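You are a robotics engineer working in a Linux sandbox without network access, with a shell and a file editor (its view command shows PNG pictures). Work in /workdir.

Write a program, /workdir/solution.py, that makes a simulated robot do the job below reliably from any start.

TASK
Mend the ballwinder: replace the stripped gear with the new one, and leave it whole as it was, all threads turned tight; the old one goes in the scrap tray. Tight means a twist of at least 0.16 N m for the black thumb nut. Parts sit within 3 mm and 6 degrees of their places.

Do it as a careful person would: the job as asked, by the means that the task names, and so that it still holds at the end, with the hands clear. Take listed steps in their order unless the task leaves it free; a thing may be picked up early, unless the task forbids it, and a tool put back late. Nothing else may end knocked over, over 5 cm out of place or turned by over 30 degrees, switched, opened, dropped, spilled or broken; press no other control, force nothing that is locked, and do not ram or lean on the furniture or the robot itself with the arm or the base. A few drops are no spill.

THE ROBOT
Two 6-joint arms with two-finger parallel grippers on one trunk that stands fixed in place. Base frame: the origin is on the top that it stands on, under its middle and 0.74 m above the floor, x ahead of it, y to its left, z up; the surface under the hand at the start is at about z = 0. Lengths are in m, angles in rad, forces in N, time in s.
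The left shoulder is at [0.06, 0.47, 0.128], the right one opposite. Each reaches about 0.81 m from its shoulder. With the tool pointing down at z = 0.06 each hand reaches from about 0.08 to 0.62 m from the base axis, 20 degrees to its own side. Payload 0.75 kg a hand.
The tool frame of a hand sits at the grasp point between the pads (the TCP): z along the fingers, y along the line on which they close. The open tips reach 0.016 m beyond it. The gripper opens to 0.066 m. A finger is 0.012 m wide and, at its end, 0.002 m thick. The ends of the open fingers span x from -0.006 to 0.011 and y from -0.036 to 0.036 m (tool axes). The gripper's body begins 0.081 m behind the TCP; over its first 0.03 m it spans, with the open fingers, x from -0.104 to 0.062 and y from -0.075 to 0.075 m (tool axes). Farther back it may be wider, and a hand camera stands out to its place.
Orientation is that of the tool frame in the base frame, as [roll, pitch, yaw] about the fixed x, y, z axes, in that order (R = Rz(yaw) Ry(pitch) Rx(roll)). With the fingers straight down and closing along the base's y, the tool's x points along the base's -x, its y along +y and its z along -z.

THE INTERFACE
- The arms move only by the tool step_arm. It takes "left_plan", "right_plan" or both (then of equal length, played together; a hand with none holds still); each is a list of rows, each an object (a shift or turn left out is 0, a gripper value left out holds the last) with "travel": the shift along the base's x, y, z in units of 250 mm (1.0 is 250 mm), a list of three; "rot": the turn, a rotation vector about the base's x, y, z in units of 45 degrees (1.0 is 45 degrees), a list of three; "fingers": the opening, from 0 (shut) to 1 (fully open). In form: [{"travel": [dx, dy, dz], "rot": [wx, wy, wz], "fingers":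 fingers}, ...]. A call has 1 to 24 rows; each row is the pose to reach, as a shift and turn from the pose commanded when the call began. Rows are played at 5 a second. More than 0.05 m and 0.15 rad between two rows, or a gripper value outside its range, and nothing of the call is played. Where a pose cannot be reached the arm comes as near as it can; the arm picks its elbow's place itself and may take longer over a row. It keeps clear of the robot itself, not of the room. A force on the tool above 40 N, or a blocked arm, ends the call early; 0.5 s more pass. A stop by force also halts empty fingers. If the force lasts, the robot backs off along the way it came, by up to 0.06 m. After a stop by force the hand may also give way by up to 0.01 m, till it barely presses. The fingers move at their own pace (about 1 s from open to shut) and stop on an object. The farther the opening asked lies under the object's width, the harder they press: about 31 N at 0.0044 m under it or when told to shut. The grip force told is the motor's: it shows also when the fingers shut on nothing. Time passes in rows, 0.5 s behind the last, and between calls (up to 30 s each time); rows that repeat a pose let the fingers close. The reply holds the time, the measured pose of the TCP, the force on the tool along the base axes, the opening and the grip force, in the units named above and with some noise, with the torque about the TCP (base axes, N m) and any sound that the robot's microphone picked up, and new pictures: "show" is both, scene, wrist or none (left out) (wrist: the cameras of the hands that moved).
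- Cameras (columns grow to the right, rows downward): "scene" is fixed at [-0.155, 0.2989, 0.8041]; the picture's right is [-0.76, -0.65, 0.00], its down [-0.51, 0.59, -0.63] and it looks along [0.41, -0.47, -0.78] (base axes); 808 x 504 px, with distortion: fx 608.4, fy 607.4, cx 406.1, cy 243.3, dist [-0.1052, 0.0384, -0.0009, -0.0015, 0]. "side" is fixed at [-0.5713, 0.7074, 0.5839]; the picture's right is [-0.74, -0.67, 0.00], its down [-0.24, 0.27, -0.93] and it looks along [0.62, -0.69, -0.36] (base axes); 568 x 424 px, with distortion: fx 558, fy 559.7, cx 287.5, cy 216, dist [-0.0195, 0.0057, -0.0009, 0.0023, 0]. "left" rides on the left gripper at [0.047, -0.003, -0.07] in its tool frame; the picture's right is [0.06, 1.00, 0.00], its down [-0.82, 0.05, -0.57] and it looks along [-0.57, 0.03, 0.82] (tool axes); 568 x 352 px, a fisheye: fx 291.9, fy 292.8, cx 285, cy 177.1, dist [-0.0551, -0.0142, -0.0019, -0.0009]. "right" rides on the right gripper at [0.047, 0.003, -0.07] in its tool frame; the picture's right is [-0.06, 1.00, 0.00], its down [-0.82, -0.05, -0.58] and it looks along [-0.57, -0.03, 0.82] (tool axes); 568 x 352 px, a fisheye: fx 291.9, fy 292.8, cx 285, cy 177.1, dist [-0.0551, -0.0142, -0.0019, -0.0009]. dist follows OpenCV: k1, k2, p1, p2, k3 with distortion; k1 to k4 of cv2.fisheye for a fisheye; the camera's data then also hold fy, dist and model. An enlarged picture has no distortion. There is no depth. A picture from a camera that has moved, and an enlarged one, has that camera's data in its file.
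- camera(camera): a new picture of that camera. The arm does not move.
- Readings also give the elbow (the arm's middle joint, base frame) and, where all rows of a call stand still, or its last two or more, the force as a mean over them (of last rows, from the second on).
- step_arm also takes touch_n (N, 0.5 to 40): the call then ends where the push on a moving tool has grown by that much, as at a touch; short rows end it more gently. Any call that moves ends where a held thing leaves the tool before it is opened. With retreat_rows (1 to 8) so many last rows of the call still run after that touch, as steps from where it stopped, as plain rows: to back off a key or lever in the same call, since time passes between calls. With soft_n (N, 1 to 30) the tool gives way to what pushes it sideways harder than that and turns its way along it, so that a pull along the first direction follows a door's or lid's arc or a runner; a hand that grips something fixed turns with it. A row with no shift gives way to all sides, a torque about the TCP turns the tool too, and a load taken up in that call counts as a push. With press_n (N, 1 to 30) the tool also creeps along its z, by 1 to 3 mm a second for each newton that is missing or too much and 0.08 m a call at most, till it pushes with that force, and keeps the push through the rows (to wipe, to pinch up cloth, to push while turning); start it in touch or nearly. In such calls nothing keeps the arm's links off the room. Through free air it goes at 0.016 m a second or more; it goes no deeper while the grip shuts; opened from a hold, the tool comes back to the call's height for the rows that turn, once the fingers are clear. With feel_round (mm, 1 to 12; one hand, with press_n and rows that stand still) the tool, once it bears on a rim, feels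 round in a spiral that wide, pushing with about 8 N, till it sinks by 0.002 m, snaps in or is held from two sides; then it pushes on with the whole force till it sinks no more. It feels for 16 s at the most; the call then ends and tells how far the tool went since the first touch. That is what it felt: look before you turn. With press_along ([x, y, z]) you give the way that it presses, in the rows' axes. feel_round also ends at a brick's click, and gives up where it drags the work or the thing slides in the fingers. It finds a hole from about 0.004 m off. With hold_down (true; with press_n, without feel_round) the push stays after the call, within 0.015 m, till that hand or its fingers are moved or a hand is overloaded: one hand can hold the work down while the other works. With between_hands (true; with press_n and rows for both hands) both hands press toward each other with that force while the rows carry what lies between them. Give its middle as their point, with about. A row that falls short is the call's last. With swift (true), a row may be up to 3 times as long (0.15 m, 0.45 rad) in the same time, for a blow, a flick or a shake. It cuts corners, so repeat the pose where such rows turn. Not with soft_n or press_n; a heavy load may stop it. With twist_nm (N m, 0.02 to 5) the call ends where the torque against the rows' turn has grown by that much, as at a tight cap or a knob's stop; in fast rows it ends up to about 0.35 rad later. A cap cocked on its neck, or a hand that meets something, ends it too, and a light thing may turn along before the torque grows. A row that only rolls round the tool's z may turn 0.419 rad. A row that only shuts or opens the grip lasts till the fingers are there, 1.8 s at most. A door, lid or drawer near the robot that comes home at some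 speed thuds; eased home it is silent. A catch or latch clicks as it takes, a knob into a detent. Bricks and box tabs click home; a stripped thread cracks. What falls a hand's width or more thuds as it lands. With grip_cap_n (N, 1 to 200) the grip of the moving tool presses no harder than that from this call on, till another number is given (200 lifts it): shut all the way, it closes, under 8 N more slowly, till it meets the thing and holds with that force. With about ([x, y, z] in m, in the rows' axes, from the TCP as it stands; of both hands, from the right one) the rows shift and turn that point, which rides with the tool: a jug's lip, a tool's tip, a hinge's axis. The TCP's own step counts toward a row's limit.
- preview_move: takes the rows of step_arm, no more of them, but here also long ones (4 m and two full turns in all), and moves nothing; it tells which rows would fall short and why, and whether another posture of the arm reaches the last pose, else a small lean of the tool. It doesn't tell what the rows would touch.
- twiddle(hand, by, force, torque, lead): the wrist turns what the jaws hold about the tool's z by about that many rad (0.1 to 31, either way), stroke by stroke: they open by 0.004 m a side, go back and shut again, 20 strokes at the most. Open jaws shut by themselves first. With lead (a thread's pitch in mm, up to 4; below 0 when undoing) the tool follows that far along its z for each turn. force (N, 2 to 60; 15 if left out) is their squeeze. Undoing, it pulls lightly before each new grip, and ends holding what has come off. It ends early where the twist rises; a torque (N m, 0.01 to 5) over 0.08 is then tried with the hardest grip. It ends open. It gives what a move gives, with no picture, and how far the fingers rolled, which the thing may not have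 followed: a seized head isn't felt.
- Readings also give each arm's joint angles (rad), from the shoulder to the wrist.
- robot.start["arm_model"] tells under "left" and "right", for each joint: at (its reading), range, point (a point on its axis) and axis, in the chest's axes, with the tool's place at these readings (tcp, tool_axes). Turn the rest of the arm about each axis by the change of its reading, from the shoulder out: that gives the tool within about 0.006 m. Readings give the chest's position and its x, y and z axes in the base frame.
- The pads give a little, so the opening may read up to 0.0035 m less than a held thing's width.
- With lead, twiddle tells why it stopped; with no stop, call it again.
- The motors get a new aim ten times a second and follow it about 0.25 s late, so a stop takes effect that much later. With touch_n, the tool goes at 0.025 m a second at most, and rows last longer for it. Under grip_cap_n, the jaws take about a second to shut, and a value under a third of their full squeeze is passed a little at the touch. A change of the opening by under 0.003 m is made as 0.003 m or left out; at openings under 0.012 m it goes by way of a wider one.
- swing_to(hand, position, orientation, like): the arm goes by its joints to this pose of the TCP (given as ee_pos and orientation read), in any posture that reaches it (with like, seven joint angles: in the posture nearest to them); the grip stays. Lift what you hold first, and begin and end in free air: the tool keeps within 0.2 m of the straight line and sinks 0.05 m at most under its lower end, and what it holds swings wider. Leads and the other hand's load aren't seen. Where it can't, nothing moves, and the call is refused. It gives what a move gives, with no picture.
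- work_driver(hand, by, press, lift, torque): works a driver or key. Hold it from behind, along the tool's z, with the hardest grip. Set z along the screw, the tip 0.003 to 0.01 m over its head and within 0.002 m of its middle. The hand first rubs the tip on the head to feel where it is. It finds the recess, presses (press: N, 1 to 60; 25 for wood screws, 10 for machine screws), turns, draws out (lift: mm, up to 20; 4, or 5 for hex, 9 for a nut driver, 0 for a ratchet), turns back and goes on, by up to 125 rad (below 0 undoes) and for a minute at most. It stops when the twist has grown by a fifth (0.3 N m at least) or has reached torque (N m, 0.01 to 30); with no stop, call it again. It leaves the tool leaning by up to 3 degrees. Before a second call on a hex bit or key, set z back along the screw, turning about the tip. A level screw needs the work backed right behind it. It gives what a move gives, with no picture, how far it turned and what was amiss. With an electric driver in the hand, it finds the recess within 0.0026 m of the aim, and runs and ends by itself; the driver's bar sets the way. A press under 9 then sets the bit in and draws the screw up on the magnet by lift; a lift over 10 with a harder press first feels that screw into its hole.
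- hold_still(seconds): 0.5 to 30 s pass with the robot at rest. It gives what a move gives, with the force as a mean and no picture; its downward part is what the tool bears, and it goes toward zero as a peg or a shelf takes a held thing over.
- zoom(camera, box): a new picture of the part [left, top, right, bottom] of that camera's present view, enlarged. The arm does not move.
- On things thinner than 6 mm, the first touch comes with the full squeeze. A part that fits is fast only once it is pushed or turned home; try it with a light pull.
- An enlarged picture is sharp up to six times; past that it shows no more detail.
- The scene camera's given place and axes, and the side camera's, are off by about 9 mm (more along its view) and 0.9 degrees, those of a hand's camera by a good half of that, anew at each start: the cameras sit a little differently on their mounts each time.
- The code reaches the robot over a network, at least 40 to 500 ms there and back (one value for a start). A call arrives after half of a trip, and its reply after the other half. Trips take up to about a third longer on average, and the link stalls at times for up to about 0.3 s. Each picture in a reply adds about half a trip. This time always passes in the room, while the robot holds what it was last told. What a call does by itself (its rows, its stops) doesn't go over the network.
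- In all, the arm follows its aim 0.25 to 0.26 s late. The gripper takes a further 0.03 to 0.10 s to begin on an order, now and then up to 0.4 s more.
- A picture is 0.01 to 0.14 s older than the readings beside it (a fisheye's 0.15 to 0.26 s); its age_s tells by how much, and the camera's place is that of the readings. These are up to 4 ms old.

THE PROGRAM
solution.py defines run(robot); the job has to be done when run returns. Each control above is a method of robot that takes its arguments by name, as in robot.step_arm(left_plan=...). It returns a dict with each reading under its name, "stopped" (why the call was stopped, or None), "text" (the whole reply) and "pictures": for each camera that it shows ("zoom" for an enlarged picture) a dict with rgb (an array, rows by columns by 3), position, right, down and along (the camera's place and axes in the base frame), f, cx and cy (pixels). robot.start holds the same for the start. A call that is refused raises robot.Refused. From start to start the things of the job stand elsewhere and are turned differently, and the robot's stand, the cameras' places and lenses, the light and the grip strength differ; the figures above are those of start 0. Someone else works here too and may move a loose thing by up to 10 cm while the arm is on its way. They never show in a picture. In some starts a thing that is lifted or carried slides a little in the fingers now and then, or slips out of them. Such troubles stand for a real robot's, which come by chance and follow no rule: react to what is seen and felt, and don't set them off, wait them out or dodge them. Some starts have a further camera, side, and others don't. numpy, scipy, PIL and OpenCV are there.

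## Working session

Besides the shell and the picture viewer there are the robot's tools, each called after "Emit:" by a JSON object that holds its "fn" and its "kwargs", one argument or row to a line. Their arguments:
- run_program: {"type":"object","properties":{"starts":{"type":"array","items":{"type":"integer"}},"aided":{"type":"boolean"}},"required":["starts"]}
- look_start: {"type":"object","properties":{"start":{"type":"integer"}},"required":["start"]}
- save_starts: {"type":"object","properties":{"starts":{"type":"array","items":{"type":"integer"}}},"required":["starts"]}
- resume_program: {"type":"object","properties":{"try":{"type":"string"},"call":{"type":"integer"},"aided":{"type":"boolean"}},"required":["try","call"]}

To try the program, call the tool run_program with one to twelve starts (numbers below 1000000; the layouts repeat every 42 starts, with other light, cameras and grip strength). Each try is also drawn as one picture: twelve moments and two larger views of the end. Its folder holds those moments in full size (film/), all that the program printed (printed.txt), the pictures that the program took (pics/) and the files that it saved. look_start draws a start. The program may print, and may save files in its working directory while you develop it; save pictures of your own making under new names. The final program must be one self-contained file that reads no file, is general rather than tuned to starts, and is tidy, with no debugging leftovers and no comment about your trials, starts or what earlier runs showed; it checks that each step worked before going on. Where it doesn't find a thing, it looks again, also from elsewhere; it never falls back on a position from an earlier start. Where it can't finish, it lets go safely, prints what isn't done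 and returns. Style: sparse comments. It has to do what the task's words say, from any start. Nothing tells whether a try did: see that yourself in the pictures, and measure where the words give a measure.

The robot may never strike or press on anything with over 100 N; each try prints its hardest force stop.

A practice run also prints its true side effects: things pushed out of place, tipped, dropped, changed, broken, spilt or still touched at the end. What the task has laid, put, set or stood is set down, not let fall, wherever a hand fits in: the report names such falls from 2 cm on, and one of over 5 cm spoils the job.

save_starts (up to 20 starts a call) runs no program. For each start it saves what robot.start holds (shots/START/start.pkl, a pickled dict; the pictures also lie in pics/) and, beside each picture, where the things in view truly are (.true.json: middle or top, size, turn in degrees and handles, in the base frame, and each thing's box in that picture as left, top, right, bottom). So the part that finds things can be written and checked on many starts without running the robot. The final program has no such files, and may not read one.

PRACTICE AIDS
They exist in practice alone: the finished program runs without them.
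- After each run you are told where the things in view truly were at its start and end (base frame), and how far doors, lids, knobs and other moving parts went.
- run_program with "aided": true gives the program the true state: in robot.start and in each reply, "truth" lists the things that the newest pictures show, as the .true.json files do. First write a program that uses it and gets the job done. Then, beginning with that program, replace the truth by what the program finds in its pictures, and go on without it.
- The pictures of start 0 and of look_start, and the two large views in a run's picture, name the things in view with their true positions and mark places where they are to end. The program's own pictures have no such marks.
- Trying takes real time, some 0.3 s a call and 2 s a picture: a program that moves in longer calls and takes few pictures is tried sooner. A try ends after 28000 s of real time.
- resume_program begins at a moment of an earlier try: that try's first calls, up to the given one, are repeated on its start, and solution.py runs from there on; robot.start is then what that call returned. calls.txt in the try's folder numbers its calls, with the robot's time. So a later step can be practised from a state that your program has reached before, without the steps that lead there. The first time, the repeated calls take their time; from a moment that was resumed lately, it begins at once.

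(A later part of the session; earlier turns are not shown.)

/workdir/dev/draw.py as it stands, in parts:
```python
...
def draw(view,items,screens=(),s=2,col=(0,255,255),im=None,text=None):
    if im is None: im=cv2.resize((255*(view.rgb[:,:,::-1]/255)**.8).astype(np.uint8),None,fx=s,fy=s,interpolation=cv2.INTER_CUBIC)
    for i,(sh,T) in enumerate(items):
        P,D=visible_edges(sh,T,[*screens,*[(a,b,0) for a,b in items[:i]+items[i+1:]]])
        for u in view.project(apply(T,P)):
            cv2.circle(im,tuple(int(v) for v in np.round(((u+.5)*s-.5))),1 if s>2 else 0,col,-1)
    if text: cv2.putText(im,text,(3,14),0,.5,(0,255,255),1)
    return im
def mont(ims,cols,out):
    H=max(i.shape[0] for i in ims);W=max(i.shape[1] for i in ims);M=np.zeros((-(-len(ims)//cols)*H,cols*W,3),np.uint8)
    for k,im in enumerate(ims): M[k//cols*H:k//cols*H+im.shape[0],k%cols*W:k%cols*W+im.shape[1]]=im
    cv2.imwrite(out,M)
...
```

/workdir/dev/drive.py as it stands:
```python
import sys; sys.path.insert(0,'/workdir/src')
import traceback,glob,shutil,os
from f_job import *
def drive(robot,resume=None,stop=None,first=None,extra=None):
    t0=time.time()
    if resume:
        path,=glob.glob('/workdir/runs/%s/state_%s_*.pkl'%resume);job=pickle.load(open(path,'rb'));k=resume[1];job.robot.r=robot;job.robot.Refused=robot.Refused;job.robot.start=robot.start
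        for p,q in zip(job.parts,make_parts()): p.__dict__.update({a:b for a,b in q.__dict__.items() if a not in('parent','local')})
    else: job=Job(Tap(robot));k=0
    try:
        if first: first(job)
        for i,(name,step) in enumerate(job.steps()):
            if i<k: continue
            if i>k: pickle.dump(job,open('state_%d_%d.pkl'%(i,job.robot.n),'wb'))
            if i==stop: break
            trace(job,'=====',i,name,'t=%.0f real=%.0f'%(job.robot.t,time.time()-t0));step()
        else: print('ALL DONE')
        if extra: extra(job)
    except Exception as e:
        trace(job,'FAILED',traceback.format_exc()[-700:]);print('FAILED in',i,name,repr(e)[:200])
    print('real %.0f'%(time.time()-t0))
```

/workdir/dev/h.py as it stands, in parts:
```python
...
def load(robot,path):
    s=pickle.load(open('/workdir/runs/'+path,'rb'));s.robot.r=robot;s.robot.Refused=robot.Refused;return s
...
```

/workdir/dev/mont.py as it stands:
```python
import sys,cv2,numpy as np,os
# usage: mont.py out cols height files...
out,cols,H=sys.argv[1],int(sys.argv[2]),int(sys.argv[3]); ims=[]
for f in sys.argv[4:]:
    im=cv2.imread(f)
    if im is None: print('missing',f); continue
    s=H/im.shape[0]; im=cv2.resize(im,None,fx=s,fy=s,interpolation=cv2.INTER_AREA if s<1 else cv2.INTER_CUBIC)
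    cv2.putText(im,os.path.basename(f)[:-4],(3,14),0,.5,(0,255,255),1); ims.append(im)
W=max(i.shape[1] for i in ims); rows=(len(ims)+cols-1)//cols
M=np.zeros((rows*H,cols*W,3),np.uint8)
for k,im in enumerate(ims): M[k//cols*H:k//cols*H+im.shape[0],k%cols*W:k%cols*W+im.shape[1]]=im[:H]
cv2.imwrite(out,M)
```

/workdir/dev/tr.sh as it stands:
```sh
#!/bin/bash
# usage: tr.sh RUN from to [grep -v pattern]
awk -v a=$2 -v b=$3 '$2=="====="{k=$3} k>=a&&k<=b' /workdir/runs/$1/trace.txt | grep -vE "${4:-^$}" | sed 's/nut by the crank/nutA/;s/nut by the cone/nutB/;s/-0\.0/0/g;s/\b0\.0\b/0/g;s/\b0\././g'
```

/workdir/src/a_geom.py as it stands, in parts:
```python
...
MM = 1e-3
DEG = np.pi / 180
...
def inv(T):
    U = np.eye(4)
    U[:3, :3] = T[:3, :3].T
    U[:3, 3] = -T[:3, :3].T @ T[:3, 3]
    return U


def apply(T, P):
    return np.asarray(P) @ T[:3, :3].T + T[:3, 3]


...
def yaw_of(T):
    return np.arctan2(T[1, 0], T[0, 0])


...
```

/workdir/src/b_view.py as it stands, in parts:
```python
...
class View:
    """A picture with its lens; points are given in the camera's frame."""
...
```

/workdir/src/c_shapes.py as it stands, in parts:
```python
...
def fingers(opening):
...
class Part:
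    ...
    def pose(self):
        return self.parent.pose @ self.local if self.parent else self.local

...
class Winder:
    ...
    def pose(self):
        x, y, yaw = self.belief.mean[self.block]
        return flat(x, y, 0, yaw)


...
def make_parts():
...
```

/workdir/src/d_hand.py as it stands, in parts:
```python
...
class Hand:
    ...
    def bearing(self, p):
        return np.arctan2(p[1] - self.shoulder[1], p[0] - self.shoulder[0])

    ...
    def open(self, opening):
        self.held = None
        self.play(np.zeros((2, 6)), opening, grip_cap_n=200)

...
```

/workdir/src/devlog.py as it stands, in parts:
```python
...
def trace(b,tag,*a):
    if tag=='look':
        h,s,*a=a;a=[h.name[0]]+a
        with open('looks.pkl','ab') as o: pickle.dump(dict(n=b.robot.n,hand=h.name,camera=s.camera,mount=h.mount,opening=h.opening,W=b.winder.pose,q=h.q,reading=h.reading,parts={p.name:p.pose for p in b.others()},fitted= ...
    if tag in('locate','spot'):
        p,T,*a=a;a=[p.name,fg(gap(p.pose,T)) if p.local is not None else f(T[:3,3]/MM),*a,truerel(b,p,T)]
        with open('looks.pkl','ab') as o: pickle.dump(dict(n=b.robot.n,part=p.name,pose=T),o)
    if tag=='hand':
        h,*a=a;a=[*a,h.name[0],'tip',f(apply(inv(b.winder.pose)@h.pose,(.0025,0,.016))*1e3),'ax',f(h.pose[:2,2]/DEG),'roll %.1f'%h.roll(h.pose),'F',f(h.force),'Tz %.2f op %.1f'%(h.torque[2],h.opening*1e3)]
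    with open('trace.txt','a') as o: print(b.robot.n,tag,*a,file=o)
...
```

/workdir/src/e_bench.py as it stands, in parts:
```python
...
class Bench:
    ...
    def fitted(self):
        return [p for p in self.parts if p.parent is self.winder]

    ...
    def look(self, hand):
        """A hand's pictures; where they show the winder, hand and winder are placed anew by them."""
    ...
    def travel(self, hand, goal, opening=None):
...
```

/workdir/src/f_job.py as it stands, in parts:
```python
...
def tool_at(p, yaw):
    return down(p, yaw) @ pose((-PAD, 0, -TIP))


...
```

Emit:
{"fn": "run_program", "kwargs": {
  "starts": [0,22],
  "aided": true
}}

```text
start 0: the program ran to its end; ended at 561 s after 521 calls; force stops 0; side effects: none; picture: runs/022_start0/film.png
truly, at the start (base frame, m): large drive gear middle [0.14, 0.097, 0.035], turned -90.0 degrees; spindle pinion middle [0.14, 0.009, 0.035], turned -90.0 degrees; new gear middle [0.114, -0.157, 0.01], turned -24.0 degrees; bridge plate middle [0.14, 0.05, 0.042], turned -90.0 degrees; black thumb nut middle [0.14, 0.15, 0.052], turned -90.0 degrees; black thumb nut middle [0.14, -0.05, 0.052], turned -90.0 degrees; ballwinder crank middle [0.119, 0.097, 0.073], turned -90.0 degrees; winding cone middle [0.14, 0.009, 0.094], turned -90.0 degrees; stripped gear middle [0.14, 0.041, 0.028], turned -90.0 degrees; scrap tray top [0.249, -0.297, 0.004], turned -79.0 degrees; leaflet middle [0.445, 0.062, 0.133], turned -74.0 degrees; ballwinder base middle [0.14, 0.05, 0.029], turned -90.0 degrees; scrap tray middle [0.249, -0.297, 0.013], turned -79.0 degrees
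truly, at the end (base frame, m): large drive gear middle [0.138, 0.089, 0.035], turned -92.0 degrees; spindle pinion middle [0.135, 0.001, 0.035], turned -91.0 degrees; new gear middle [0.114, -0.157, 0.01], turned -24.0 degrees; bridge plate middle [0.23, 0.071, 0.003], turned -92.0 degrees; black thumb nut middle [0.118, 0.215, 0.008], turned -73.0 degrees; black thumb nut middle [0.18, -0.123, 0.008], turned -28.0 degrees; ballwinder crank middle [0.174, 0.169, 0.026], turned -3.0 degrees; winding cone middle [0.253, -0.098, 0.045], turned 15.0 degrees; stripped gear middle [0.257, -0.291, 0.014], turned -166.0 degrees; scrap tray top [0.249, -0.297, 0.004], turned -79.0 degrees; scrap tray middle [0.249, -0.297, 0.013], turned -79.0 degrees; ballwinder base middle [0.136, 0.042, 0.029], turned -92.0 degrees; leaflet middle [0.445, 0.062, 0.133], turned -74.0 degrees
real 801

start 22: the program ran to its end; ended at 658 s after 604 calls; force stops 1, the hardest at 40 N; side effects: none; picture: runs/022_start22/film.png
truly, at the start (base frame, m): large drive gear middle [0.11, -0.147, 0.035], turned 90.0 degrees; spindle pinion middle [0.11, -0.059, 0.035], turned 90.0 degrees; new gear middle [0.162, 0.06, 0.01], turned 35.0 degrees; bridge plate middle [0.11, -0.1, 0.042], turned 90.0 degrees; black thumb nut middle [0.11, -0.2, 0.052], turned 90.0 degrees; black thumb nut middle [0.11, 0.0, 0.052], turned 90.0 degrees; ballwinder crank middle [0.131, -0.147, 0.073], turned 90.0 degrees; winding cone middle [0.11, -0.059, 0.094], turned 90.0 degrees; stripped gear middle [0.11, -0.091, 0.028], turned 90.0 degrees; scrap tray top [0.209, 0.235, 0.004], turned 73.0 degrees; ballwinder base middle [0.11, -0.1, 0.029], turned 90.0 degrees; scrap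 tray middle [0.209, 0.235, 0.013], turned 73.0 degrees
truly, at the end (base frame, m): large drive gear middle [0.109, -0.148, 0.035], turned 89.0 degrees; spindle pinion middle [0.11, -0.06, 0.035], turned 85.0 degrees; new gear middle [0.167, 0.063, 0.01], turned 37.0 degrees; bridge plate middle [0.211, -0.154, 0.003], turned 90.0 degrees; black thumb nut middle [0.079, -0.27, 0.008], turned 73.0 degrees; black thumb nut middle [0.215, 0.001, 0.008], turned 141.0 degrees; ballwinder crank middle [0.143, -0.228, 0.026], turned 180.0 degrees; winding cone middle [0.133, 0.061, 0.019], turned 154.0 degrees; stripped gear middle [0.225, 0.227, 0.014], turned 148.0 degrees; scrap tray top [0.209, 0.235, 0.004], turned 73.0 degrees; scrap tray middle [0.209, 0.235, 0.013], turned 73.0 degrees; ballwinder base middle [0.109, -0.101, 0.029], turned 90.0 degrees; leaflet middle [-0.193, -0.06, 0.133], turned 94.0 degrees
real 963
```

```bash
cd /workdir && grep -E "=====|!!" runs/022_start22/trace.txt; dev/tr.sh 022_start22 0 1
```

```text
0 ===== 0 survey the table t=0 real=0
14 !! step_arm left hand out of reach, approached as far as the arm can: row 8 (row 8: joint 5 at its end (1 is at the shoulder); short by 0.029 m and 0.017 rad)
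19 !! step_arm left hand out of reach, approached as far as the arm can: row 1 (row 1: joint 5 at its end (1 is at the shoulder); short by 0.021 m and 0.0 rad)
30 ===== 1 take off the cone t=32 real=37
41 !! step_arm left hand out of reach, approached as far as the arm can: row 17 (row 17: the arm is stretched; short by 0.015 m and 0.087 rad)
66 !! step_arm heard: pop
94 ===== 2 take off the nut by the cone t=103 real=159
300 ===== 3 take off the crank t=326 real=484
329 !! step_arm heard: pop
356 ===== 4 take off the nut by the crank t=390 real=593
484 ===== 5 take off the bridge t=538 real=805
533 ===== 6 scrap the stripped gear t=579 real=858
536 !! step_arm left hand out of reach, approached as far as the arm can: row 5 (row 5: joint 5 at its end (1 is at the shoulder); short by 0.007 m and 0.0 rad)
596 !! step_arm stopped in row 1 (left hand): the force on the tool passed its limit at 40 N (the readings are from after the stop)
0 ===== 0 survey the table t=0 real=0
10 winder 1.13 .93 .85 .74
13 look l [4.7 -1.1 -1.0 -.3 -.1 1.8] [-2.6 1.0 .1] .69
13 route left [118.4 -1.3 200.0] roll 0 cost .070 z .326
14 !! step_arm left hand out of reach, approached as far as the arm can: row 8 (row 8: joint 5 at its end (1 is at the shoulder); short by .029 m and .017 rad)
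18 look l [-5.4 1.4 2.9 .7 .1 .3] [-.4 -.3 .6] .75
18 route left [140.0 291.5 250.0] roll -.2 cost .070 z .320
19 !! step_arm left hand out of reach, approached as far as the arm can: row 1 (row 1: joint 5 at its end (1 is at the shoulder); short by .021 m and 0 rad)
23 look r [6.3 -1.3 .4 -1.0 -2.4 .7] [-3.7 -.2 -.5] .77
23 route right [113.7 -200.5 200.0] roll 0 cost .000 z .253
28 look r [.8 1.1 .3 .3 0 .3] [.9 -.1 .1] .70
28 route right [140.0 -291.3 250.0] roll .2 cost .000 z .250
30 camera scene [-13.8 -10.1 14.9 .2 .3 -.4] .78
30 camera side [12.9 -2.8 3.3 -.2 .1 .1] .69
30 spot tray [214.1 234.8 -.1] 1.16 .38 true-est [-1.6 1 .6] tilt 0
30 spot new gear [168.7 59.4 0] 1.35 .65 true-est [-.8 4.2 0] tilt 0
30 ===== 1 take off the cone t=32 real=37
30 route right [111.8 -157.3 113.1] roll -2.5 cost .000 z .253
36 look r [-1.6 -.6 -.5 -.2 -.2 .4] [.5 -.2 0] .61
40 route left [113.7 -58.3 187.0] roll 2.2 cost .000 z .251
41 !! step_arm left hand out of reach, approached as far as the arm can: row 17 (row 17: the arm is stretched; short by .015 m and .087 rad)
45 look l [-.8 1.1 .2 -.1 .6 .1] [-.4 -.6 .1] .82
45 locate cone [0 -.1 -.5 -.2 .1 0] .74 .98 True true-est [-.1 .1 .5] tilt 0
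50 look l [.1 .1 -.3 0 0 0] [-.1 .1 0] .78
50 locate cone [.1 .1 .2 .1 -.1 0] .70 .98 True true-est [-0 .1 .4] tilt 0
55 look l [-.2 .1 -.4 0 .1 0] [0 0 0] .77
55 locate cone [-.1 -.1 0 -.1 .1 0] .64 .90 True true-est [-0 .1 .4] tilt 0
58 hand round l tip [40.7 -.1 115.5] ax [0 -.1] roll 2.3 F [-1.2 6.6 -3.0] Tz .04 op 46.0
59 hand shut l tip [40.7 0 115.5] ax [-.1 -.1] roll 2.3 F [-.6 3.9 -.8] Tz .03 op 25.5
60 hand push r tip [-44.1 -.9 73.1] ax [.6 27.8] roll -2.5 F [2.3 -4.0 20.2] Tz .02 op 0
61 hand push r tip [-44.0 -1.0 72.8] ax [.6 28.0] roll -2.5 F [.4 -9.8 37.8] Tz .04 op 0
61 hand up l tip [40.7 0 115.5] ax [-.1 -.1] roll 2.3 F [-.6 3.9 -.8] Tz .03 op 25.5
62 hand up l tip [40.9 -.3 116.7] ax [0 .1] roll 2.2 F [-1.0 10.5 -9.6] Tz .01 op 25.5
63 hand up l tip [41.4 -.2 116.8] ax [-.1 .5] roll 2.2 F [-.7 10.3 -12.9] Tz .00 op 25.5
64 hand up l tip [41.5 -.2 116.9] ax [-.2 .8] roll 2.2 F [-1.7 10.9 -15.6] Tz .03 op 25.5
65 hand up l tip [41.0 -.3 117.0] ax [-.2 1.4] roll 2.2 F [-1.8 11.7 -15.9] Tz .00 op 25.5
66 !! step_arm heard: pop
66 hand up l tip [39.3 -.4 126.0] ax [-.2 .9] roll 2.3 F [-.4 2.0 -3.2] Tz .01 op 25.5
67 hand up l tip [38.4 -1.0 137.5] ax [0 .4] roll 2.2 F [-.7 7.6 -3.0] Tz 03 op 25.5
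70 route right [140.0 -291.3 250.0] roll .2 cost .000 z .250
76 look l [.3 .5 0 0 .1 0] [0 -.3 0] .76
76 locate cone [.5 -.6 -.4 -.3 -.6 0] .64 .95 True true-est [-.7 -.1 .5] tilt 0
76 place cone [96.0 120.0] 90 38
76 route left [95.8 117.6 123.3] roll -.1 cost .000 z .168
81 look l [-.2 .9 .7 0 .1 .1] [-.2 -.2 0] .86
81 locate cone [-.1 0 -.3 .2 .1 0] .69 .99 True true-est [-1.7 -.8 .3] tilt 0
84   sink [.5 .7 10.5 .3 -.1 -.1] [0 -3.0 -3.6]
85   sink [.7 -1.1 8.0 -.4 -.1 0] [.3 -.8 1.8]
86   sink [.4 -1.0 4.6 -.5 -.1 .2] [.3 -.8 1.7]
87   sink [.7 -1.4 .1 -.4 -.2 .3] [.5 .2 2.8]
88   sink [.8 -3.0 0 -.8 -.1 -.2] [-.4 1.3 13.7]
93 look l [0 .3 -.1 0 .1 0] [-.1 0 0] .71
93 locate cone [0 .1 .3 .5 0 0] .69 .99 True true-est [-1.4 -.4 -.3] tilt 0
```

View /workdir/runs/022_start22/film.png

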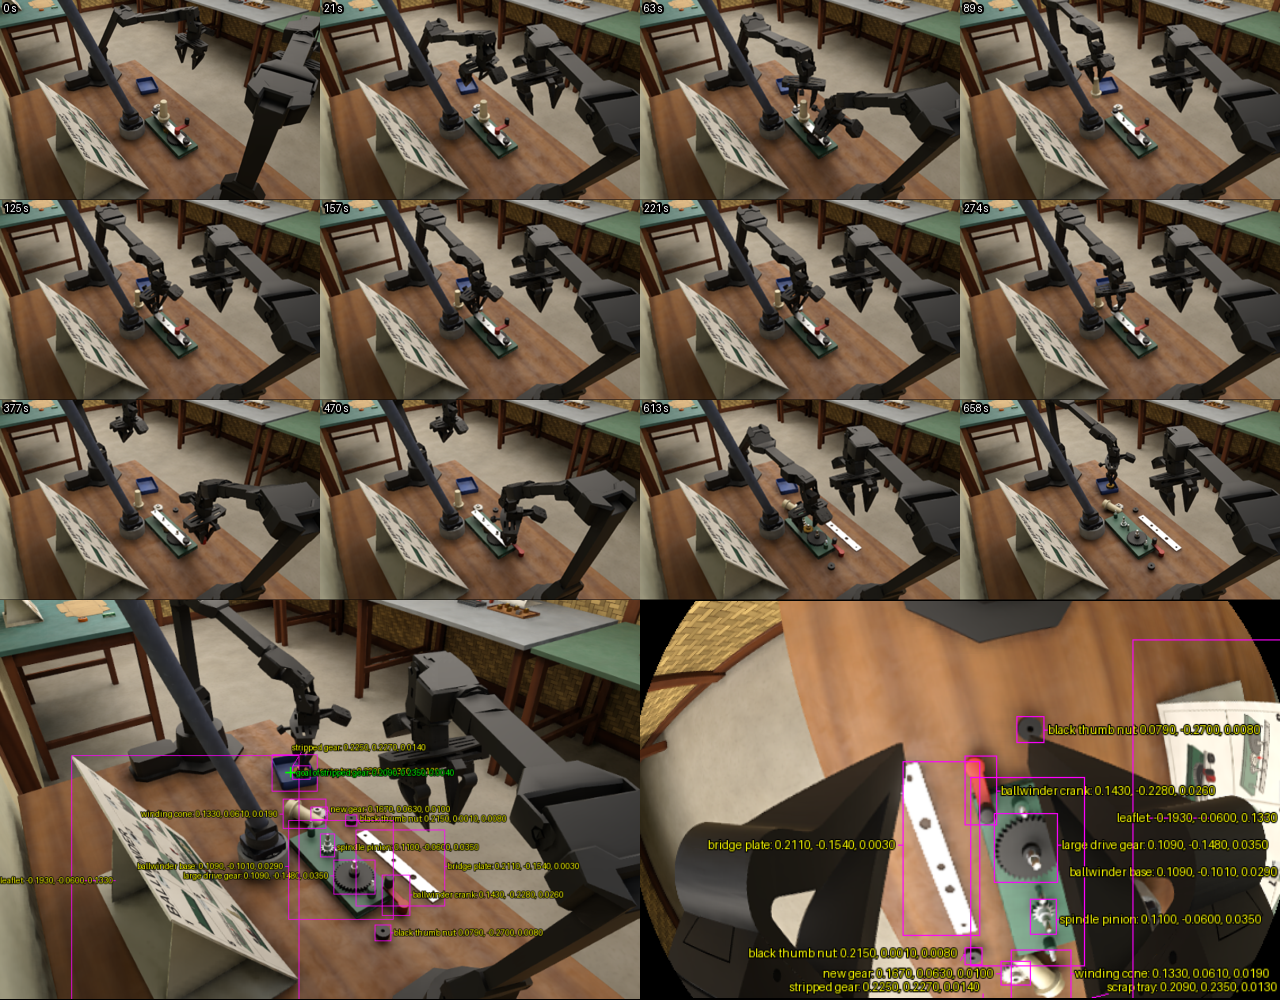

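```bash
cd /workdir && dev/tr.sh 022_start22 5 6 "look [lr]"; python3 dev/mont.py dev/a.png 3 330 $(ls runs/022_start22/pics/5[3-5]*_left.png | head -4) $(ls runs/022_start0/pics/4[6-9]*_right.png | head -2)
```

```text
484 ===== 5 take off the bridge t=538 real=805
484 route right [113.5 -97.2 94.0] roll .1 cost .000 z .094
489 locate bridge [0 .1 -.3 -.1 -.1 0] .89 .98 True true-est [-.2 -0 .3] tilt 0
493 locate bridge [0 .1 -.5 .2 0 0] .86 .97 True true-est [-.3 -0 .8] tilt 0
498 locate bridge [0 .1 -.3 .2 0 0] .80 .97 True true-est [-.3 0 1.1] tilt 0
503 hand round r tip [.3 .4 38.3] ax [0 0] roll .1 F [-.1 -.2 1.2] Tz .02 op 47.4
504 hand shut r tip [.2 -.8 38.2] ax [0 0] roll .1 F [-1.1 -4.0 -.5] Tz 02 op 27.6
504 hand up r tip [.2 -.8 38.2] ax [0 0] roll .1 F [-1.1 -4.0 -.5] Tz 02 op 27.6
505 hand up r tip [-.6 -.3 39.8] ax [-.1 -.3] roll .1 F [1.1 4.8 -4.7] Tz .00 op 27.6
506 hand up r tip [-.3 -.6 44.0] ax [-.1 -.2] roll .1 F [-.5 2.9 -6.1] Tz 02 op 27.6
507 hand up r tip [-.5 -.5 47.4] ax [-.1 -.3] roll .1 F [1.0 3.7 -4.8] Tz 01 op 27.6
508 hand up r tip [-.3 -.5 51.2] ax [-.1 -.4] roll .1 F [.8 3.2 -6.1] Tz .04 op 27.6
509 hand up r tip [-.3 -.6 54.8] ax [-.1 -.4] roll .1 F [.6 2.7 -5.1] Tz .00 op 27.6
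510 hand up r tip [-1.0 -.6 58.8] ax [-.2 -.5] roll .1 F [-.4 2.1 -4.9] Tz 01 op 27.6
511 hand up r tip [-1.3 -.8 63.0] ax [-.2 -.5] roll .1 F [0 1.3 -4.7] Tz .00 op 27.6
512 hand up r tip [-.7 -.8 67.0] ax [-.2 -.5] roll .1 F [1.0 2.8 -5.2] Tz 02 op 27.6
513 hand up r tip [.2 -.9 70.4] ax [-.2 -.5] roll .1 F [.6 1.1 -5.0] Tz 01 op 27.6
517 locate bridge [0 .5 .3 -1.2 0 -.2] .88 .94 True true-est [-1.1 -1 .5] tilt 1
517 place bridge [208.0 -160.0] 90 21
517 route right [208.0 -158.4 56.0] roll .4 cost .000 z .100
522 locate bridge [0 .4 -.2 0 0 0] .80 .93 True true-est [-5.2 1.3 1.1] tilt 0
523   sink [-1.2 -1.4 10.3 .2 .1 0] [-.2 .7 1.4]
524   sink [-.1 .9 7.0 .5 0 -.1] [-.3 -1.1 .8]
525   sink [-.3 .2 2.2 .5 -.1 -.1] [0 0 2.7]
526   sink [-.2 .2 .3 .6 -.1 0] [-2.4 -2.2 9.7]
527   sink [-.2 .4 .2 .6 -.2 .3] [-2.6 -5.2 23.5]
532 locate bridge [6.4 5.6 -1.3 0 0 -.1] .91 .93 True true-est [4.1 2.1 1.1] tilt 0
533 ===== 6 scrap the stripped gear t=579 real=858
533 route right [140.0 -291.3 250.0] roll .2 cost .000 z .250
535 route left [110.8 -89.2 87.0] roll -.1 cost .140 z .392
536 !! step_arm left hand out of reach, approached as far as the arm can: row 5 (row 5: joint 5 at its end (1 is at the shoulder); short by .007 m and 0 rad)
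541 locate stripped gear [-.5 0 .3 0 -.2 0] .26 .71 False true-est [-0 -.6 -.3] tilt 0
557 locate stripped gear [-.5 .9 -5.4 -.3 -.2 0] .42 .61 True true-est [-.9 -.5 5.4] tilt 0
562 locate stripped gear [-.8 .1 1.2 0 -.3 0] .17 .70 False true-est [-1 -1.3 4.1] tilt 0
567 hand round l tip [10.0 0 18.2] ax [0 -.1] roll -.1 F [-.1 15.0 22.6] Tz -.44 op 57.5
568 hand shut l tip [7.6 .2 18.2] ax [.3 -.6] roll -.1 F [-.1 17.2 20.5] Tz -.14 op 37.5
568 hand up l tip [7.6 .2 18.2] ax [.3 -.6] roll -.1 F [-.1 17.2 20.5] Tz -.14 op 37.5
569 hand up l tip [7.3 .1 18.3] ax [.3 -.5] roll -.1 F [-.3 17.8 9.2] Tz .02 op 37.5
570 hand up l tip [7.3 0 18.2] ax [.3 -.5] roll -.1 F [1.3 -2.9 11.7] Tz -.10 op 37.5
571 hand up l tip [7.3 0 18.2] ax [.3 -.5] roll -.1 F [.3 -.5 8.6] Tz 07 op 37.5
572 hand up l tip [7.3 0 18.2] ax [.3 -.5] roll -.1 F [.8 -3.0 5.3] Tz .02 op 37.5
573 hand up l tip [7.9 0 19.9] ax [.3 -.2] roll -.1 F [-.5 7.9 -2.2] Tz .01 op 37.5
574 hand up l tip [8.0 0 23.3] ax [.3 -.1] roll -.1 F [-.9 6.4 -1.6] Tz 02 op 37.5
575 hand up l tip [8.1 .1 25.8] ax [.3 -.1] roll -.1 F [1.3 2.6 -3.2] Tz .01 op 37.5
576 hand up l tip [8.1 -.1 27.4] ax [.5 0] roll -.1 F [.9 .3 -5.0] Tz .01 op 37.5
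577 hand up l tip [8.1 0 29.2] ax [.5 0] roll -.1 F [.2 -9.0 -1.3] Tz 02 op 37.5
578 hand up l tip [8.1 .3 31.3] ax [.5 .2] roll -.1 F [.6 -.5 -4.3] Tz 01 op 37.5
579 hand up l tip [8.1 .4 34.0] ax [.4 .2] roll -.1 F [2.0 -4.2 -1.9] Tz .01 op 37.5
580 hand up l tip [8.2 .1 36.9] ax [.3 .2] roll -.1 F [.4 -3.5 -5.6] Tz .03 op 37.5
581 hand up l tip [7.5 .3 45.1] ax [.2 .2] roll -.1 F [.6 -1.4 -4.6] Tz .03 op 37.5
582 hand up l tip [8.3 .2 46.3] ax [.2 .3] roll -.1 F [.4 -2.8 -3.5] Tz .03 op 37.5
583 hand up l tip [7.8 .7 52.3] ax [0 -.1] roll -.1 F [.3 -3.3 -3.6] Tz .00 op 37.5
584 hand up l tip [4.9 1.5 62.8] ax [.2 -1.4] roll -.1 F [1.3 -15.3 1.3] Tz .00 op 37.5
588 locate stripped gear [.5 .7 .8 .3 -.2 0] .22 .88 False true-est [-.8 -.1 3.8] tilt 1
588 locate stripped gear [-.6 9.0 21.2 -4.0 .6 0] .46 .62 True true-est [-9.8 -1.2 -16.6] tilt 1
588 route left [228.5 227.7 43.3] roll .5 cost .239 z .094
593 locate stripped gear [.3 0 -1.3 .3 .3 0] .56 .47 True true-est [-4.6 -9 -15.9] tilt 4
596 !! step_arm stopped in row 1 (left hand): the force on the tool passed its limit at 40 N (the readings are from after the stop)
596   sink [1.5 -1.7 16.4 -.8 -.4 .3] [-.3 1.0 3.1]
597   sink [1.6 -1.7 16.3 -.9 -.5 .2] [.4 -.3 6.3]
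598   sink [1.5 -1.8 16.2 -1.0 -.7 .4] [-1.8 2.0 19.0]
603 locate stripped gear [1.3 -2.0 .8 0 0 0] .59 .43 True true-est [-5.2 -10 -17] tilt 0ls: cannot access 'runs/022_start22/pics/5[3-5]*_left.png': No such file or directory
ls: cannot access 'runs/022_start0/pics/4[6-9]*_right.png': No such file or directory
Traceback (most recent call last):
  File "/workdir/dev/mont.py", line 9, in <module>
    W=max(i.shape[1] for i in ims); rows=(len(ims)+cols-1)//cols
ValueError: max() iterable argument is empty
```

View /workdir/dev/a.png

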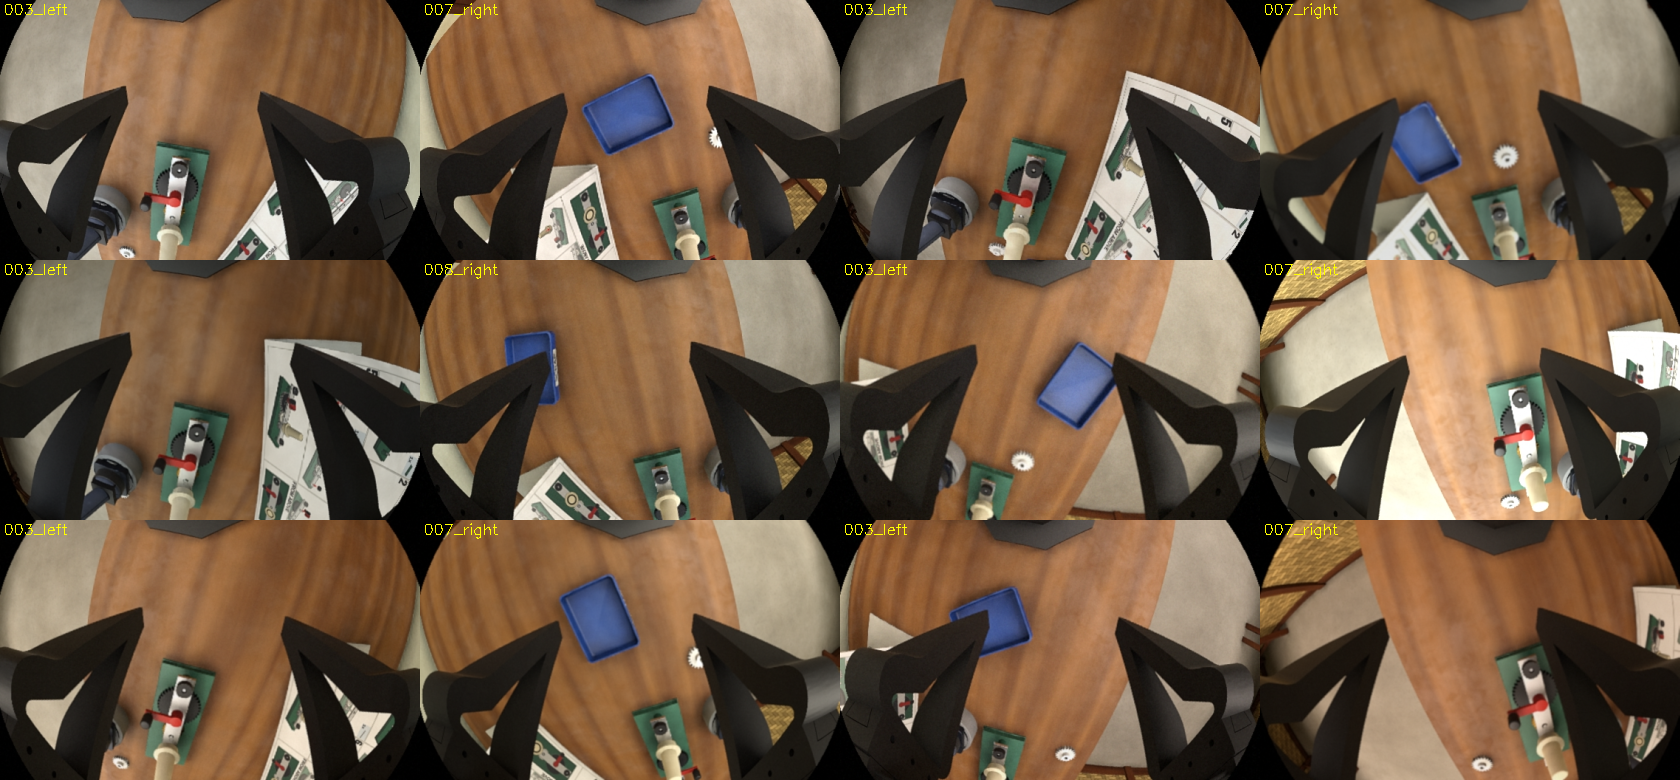

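```bash
cd /workdir && ls runs/022_start0/pics | wc -l; ls runs/022_start0/pics | tail -1; ls runs/022_start0 | tr '\n' ' '; df -h /workdir | tail -1; python3 - <<'E'
s=open('/workdir/src/devlog.py').read()
s=s.replace("fitted=[p.name for p in b.fitted()]),o)","fitted=[p.name for p in b.fitted()],V=[(cv2.imencode('.jpg',v.rgb.astype(np.uint8),[1,93])[1],v.f,v.centre,v.dist) for v in s.views]),o)")
open('/workdir/src/devlog.py','w').write(s)
E
cat > solution.py <<'E'
import sys; sys.path.insert(0,'/workdir/dev')
from drive import *
def extra(j):
    h=j.far;W=j.winder.pose;y=yaw_of(W);h.open(OPEN)
    def at(p,hd): j.travel(h,tool_at(p,hd));j.look(h)
    for part,z in ((j.old,.025),(j.new,.025),(j.new,.004),(j.nuts[1],.02)):
        p=part.pose[:3,3]+(0,0,z)
        for r in (0,-1.5): at(p,h.bearing(p)+r)
    for x,hd in ((60,180),(20,180),(20,120),(60,90),(0,90),(-50,90),(0,230)): at(apply(W,(x*MM,0,.075)),y+hd*DEG)
    for x in (-40,50): at(apply(j.bridge.pose,(x*MM,-.01,.04)),y+110*DEG)
def run(robot): drive(robot,('022_start0',7),stop=7,extra=extra)
E
cat > dev/ov.py <<'E'
import sys; sys.path.insert(0,'/workdir/src');sys.path.insert(0,'/workdir/dev')
from f_job import *
from draw import draw,mont
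def mk(t):
    rgb,f,c,d=t
    return View(dict(rgb=cv2.imdecode(rgb,1),f=f[0],fy=f[1],cx=c[0],cy=c[1],dist=d,model='fisheye' if d is not None and len(d)==4 else None,position=(0,0,0),right=(1,0,0),down=(0,1,0),along=(0,0,1)))
def looks(run):
    out={}
    with open(f'/workdir/runs/{run}/looks.pkl','rb') as o:
        try:
            while 1:
                l=pickle.load(o)
                if 'V' in l: out[l['n']]=l
                elif l['n'] in out: out[l['n']]['parts'][l['part']]=l['pose']
        except EOFError: return out
if __name__=='__main__':
    L=looks(sys.argv[1]);P={p.name:p for p in make_parts()};ims=[]
    if len(sys.argv)<3: print(list(L));sys.exit()
    for a in sys.argv[2:]:
        l=L[int(a.rstrip('zr'))];v=mk(l['V']['z' in a])
        ims.append(draw(v,[] if 'r' in a else [(P[k].shape,inv(l['camera'])@T) for k,T in l['parts'].items() if k in P],[(fingers(l['opening']),inv(l['mount']),.0015)],s=1 if len(sys.argv)>6 else 1.3,text=a))
    mont(ims,3 if len(ims)>4 else 2,'/workdir/dev/a.png')
E
```

```text
284
566_zoom.png
calls.txt film film.png looks.pkl pics printed.txt solution.py state_1_30.pkl state_2_90.pkl state_3_229.pkl state_4_288.pkl state_5_423.pkl state_6_473.pkl state_7_521.pkl trace.txt /dev/vda        252G  2.5G   79G   4% /
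```

Emit:
{"fn": "resume_program", "kwargs": {
  "try": "022_start0",
  "call": 521,
  "aided": true
}}

```text
start 0: the program ran to its end; ended at 654 s after 86 calls; force stops 0; side effects: none; picture: runs/023_start0/film.png
truly, at the start (base frame, m): large drive gear middle [0.14, 0.097, 0.035], turned -90.0 degrees; spindle pinion middle [0.14, 0.009, 0.035], turned -90.0 degrees; new gear middle [0.114, -0.157, 0.01], turned -24.0 degrees; bridge plate middle [0.14, 0.05, 0.042], turned -90.0 degrees; black thumb nut middle [0.14, 0.15, 0.052], turned -90.0 degrees; black thumb nut middle [0.14, -0.05, 0.052], turned -90.0 degrees; ballwinder crank middle [0.119, 0.097, 0.073], turned -90.0 degrees; winding cone middle [0.14, 0.009, 0.094], turned -90.0 degrees; stripped gear middle [0.14, 0.041, 0.028], turned -90.0 degrees; scrap tray top [0.249, -0.297, 0.004], turned -79.0 degrees; leaflet middle [0.445, 0.062, 0.133], turned -74.0 degrees; ballwinder base middle [0.14, 0.05, 0.029], turned -90.0 degrees; scrap tray middle [0.249, -0.297, 0.013], turned -79.0 degrees
truly, at the end (base frame, m): large drive gear middle [0.138, 0.089, 0.035], turned -92.0 degrees; spindle pinion middle [0.135, 0.001, 0.035], turned -91.0 degrees; new gear middle [0.114, -0.157, 0.01], turned -24.0 degrees; bridge plate middle [0.23, 0.071, 0.003], turned -92.0 degrees; black thumb nut middle [0.118, 0.215, 0.008], turned -73.0 degrees; black thumb nut middle [0.153, -0.205, 0.008], turned -31.0 degrees; ballwinder crank middle [0.174, 0.169, 0.026], turned -3.0 degrees; winding cone middle [0.253, -0.098, 0.045], turned 15.0 degrees; stripped gear middle [0.257, -0.291, 0.014], turned -166.0 degrees; scrap tray top [0.249, -0.297, 0.004], turned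 -79.0 degrees; ballwinder base middle [0.136, 0.042, 0.029], turned -92.0 degrees; leaflet middle [0.445, 0.062, 0.133], turned -74.0 degrees; scrap tray middle [0.249, -0.297, 0.013], turned -79.0 degrees
real 95
```

```bash
cd /workdir; python3 dev/ov.py 023_start0; grep look runs/023_start0/trace.txt | awk '{printf "%s:%s ", $1,$NF}'
```

```text
[527, 532, 537, 542, 547, 552, 557, 562, 567, 572, 577, 582, 587, 592, 597, 602, 607]
527:winder 532:winder 537:0.61 542:winder 547:0.71 552:winder 557:0.80 562:winder 567:0.71 572:0.73 577:0.71 582:0.78 587:0.79 592:0.74 597:0.88 602:winder 607:0.64 
```

```bash
cd /workdir && python3 dev/ov.py 023_start0 527zr 537z 547z 567 572 582 587z 592 602
```

```text
(no output)
```

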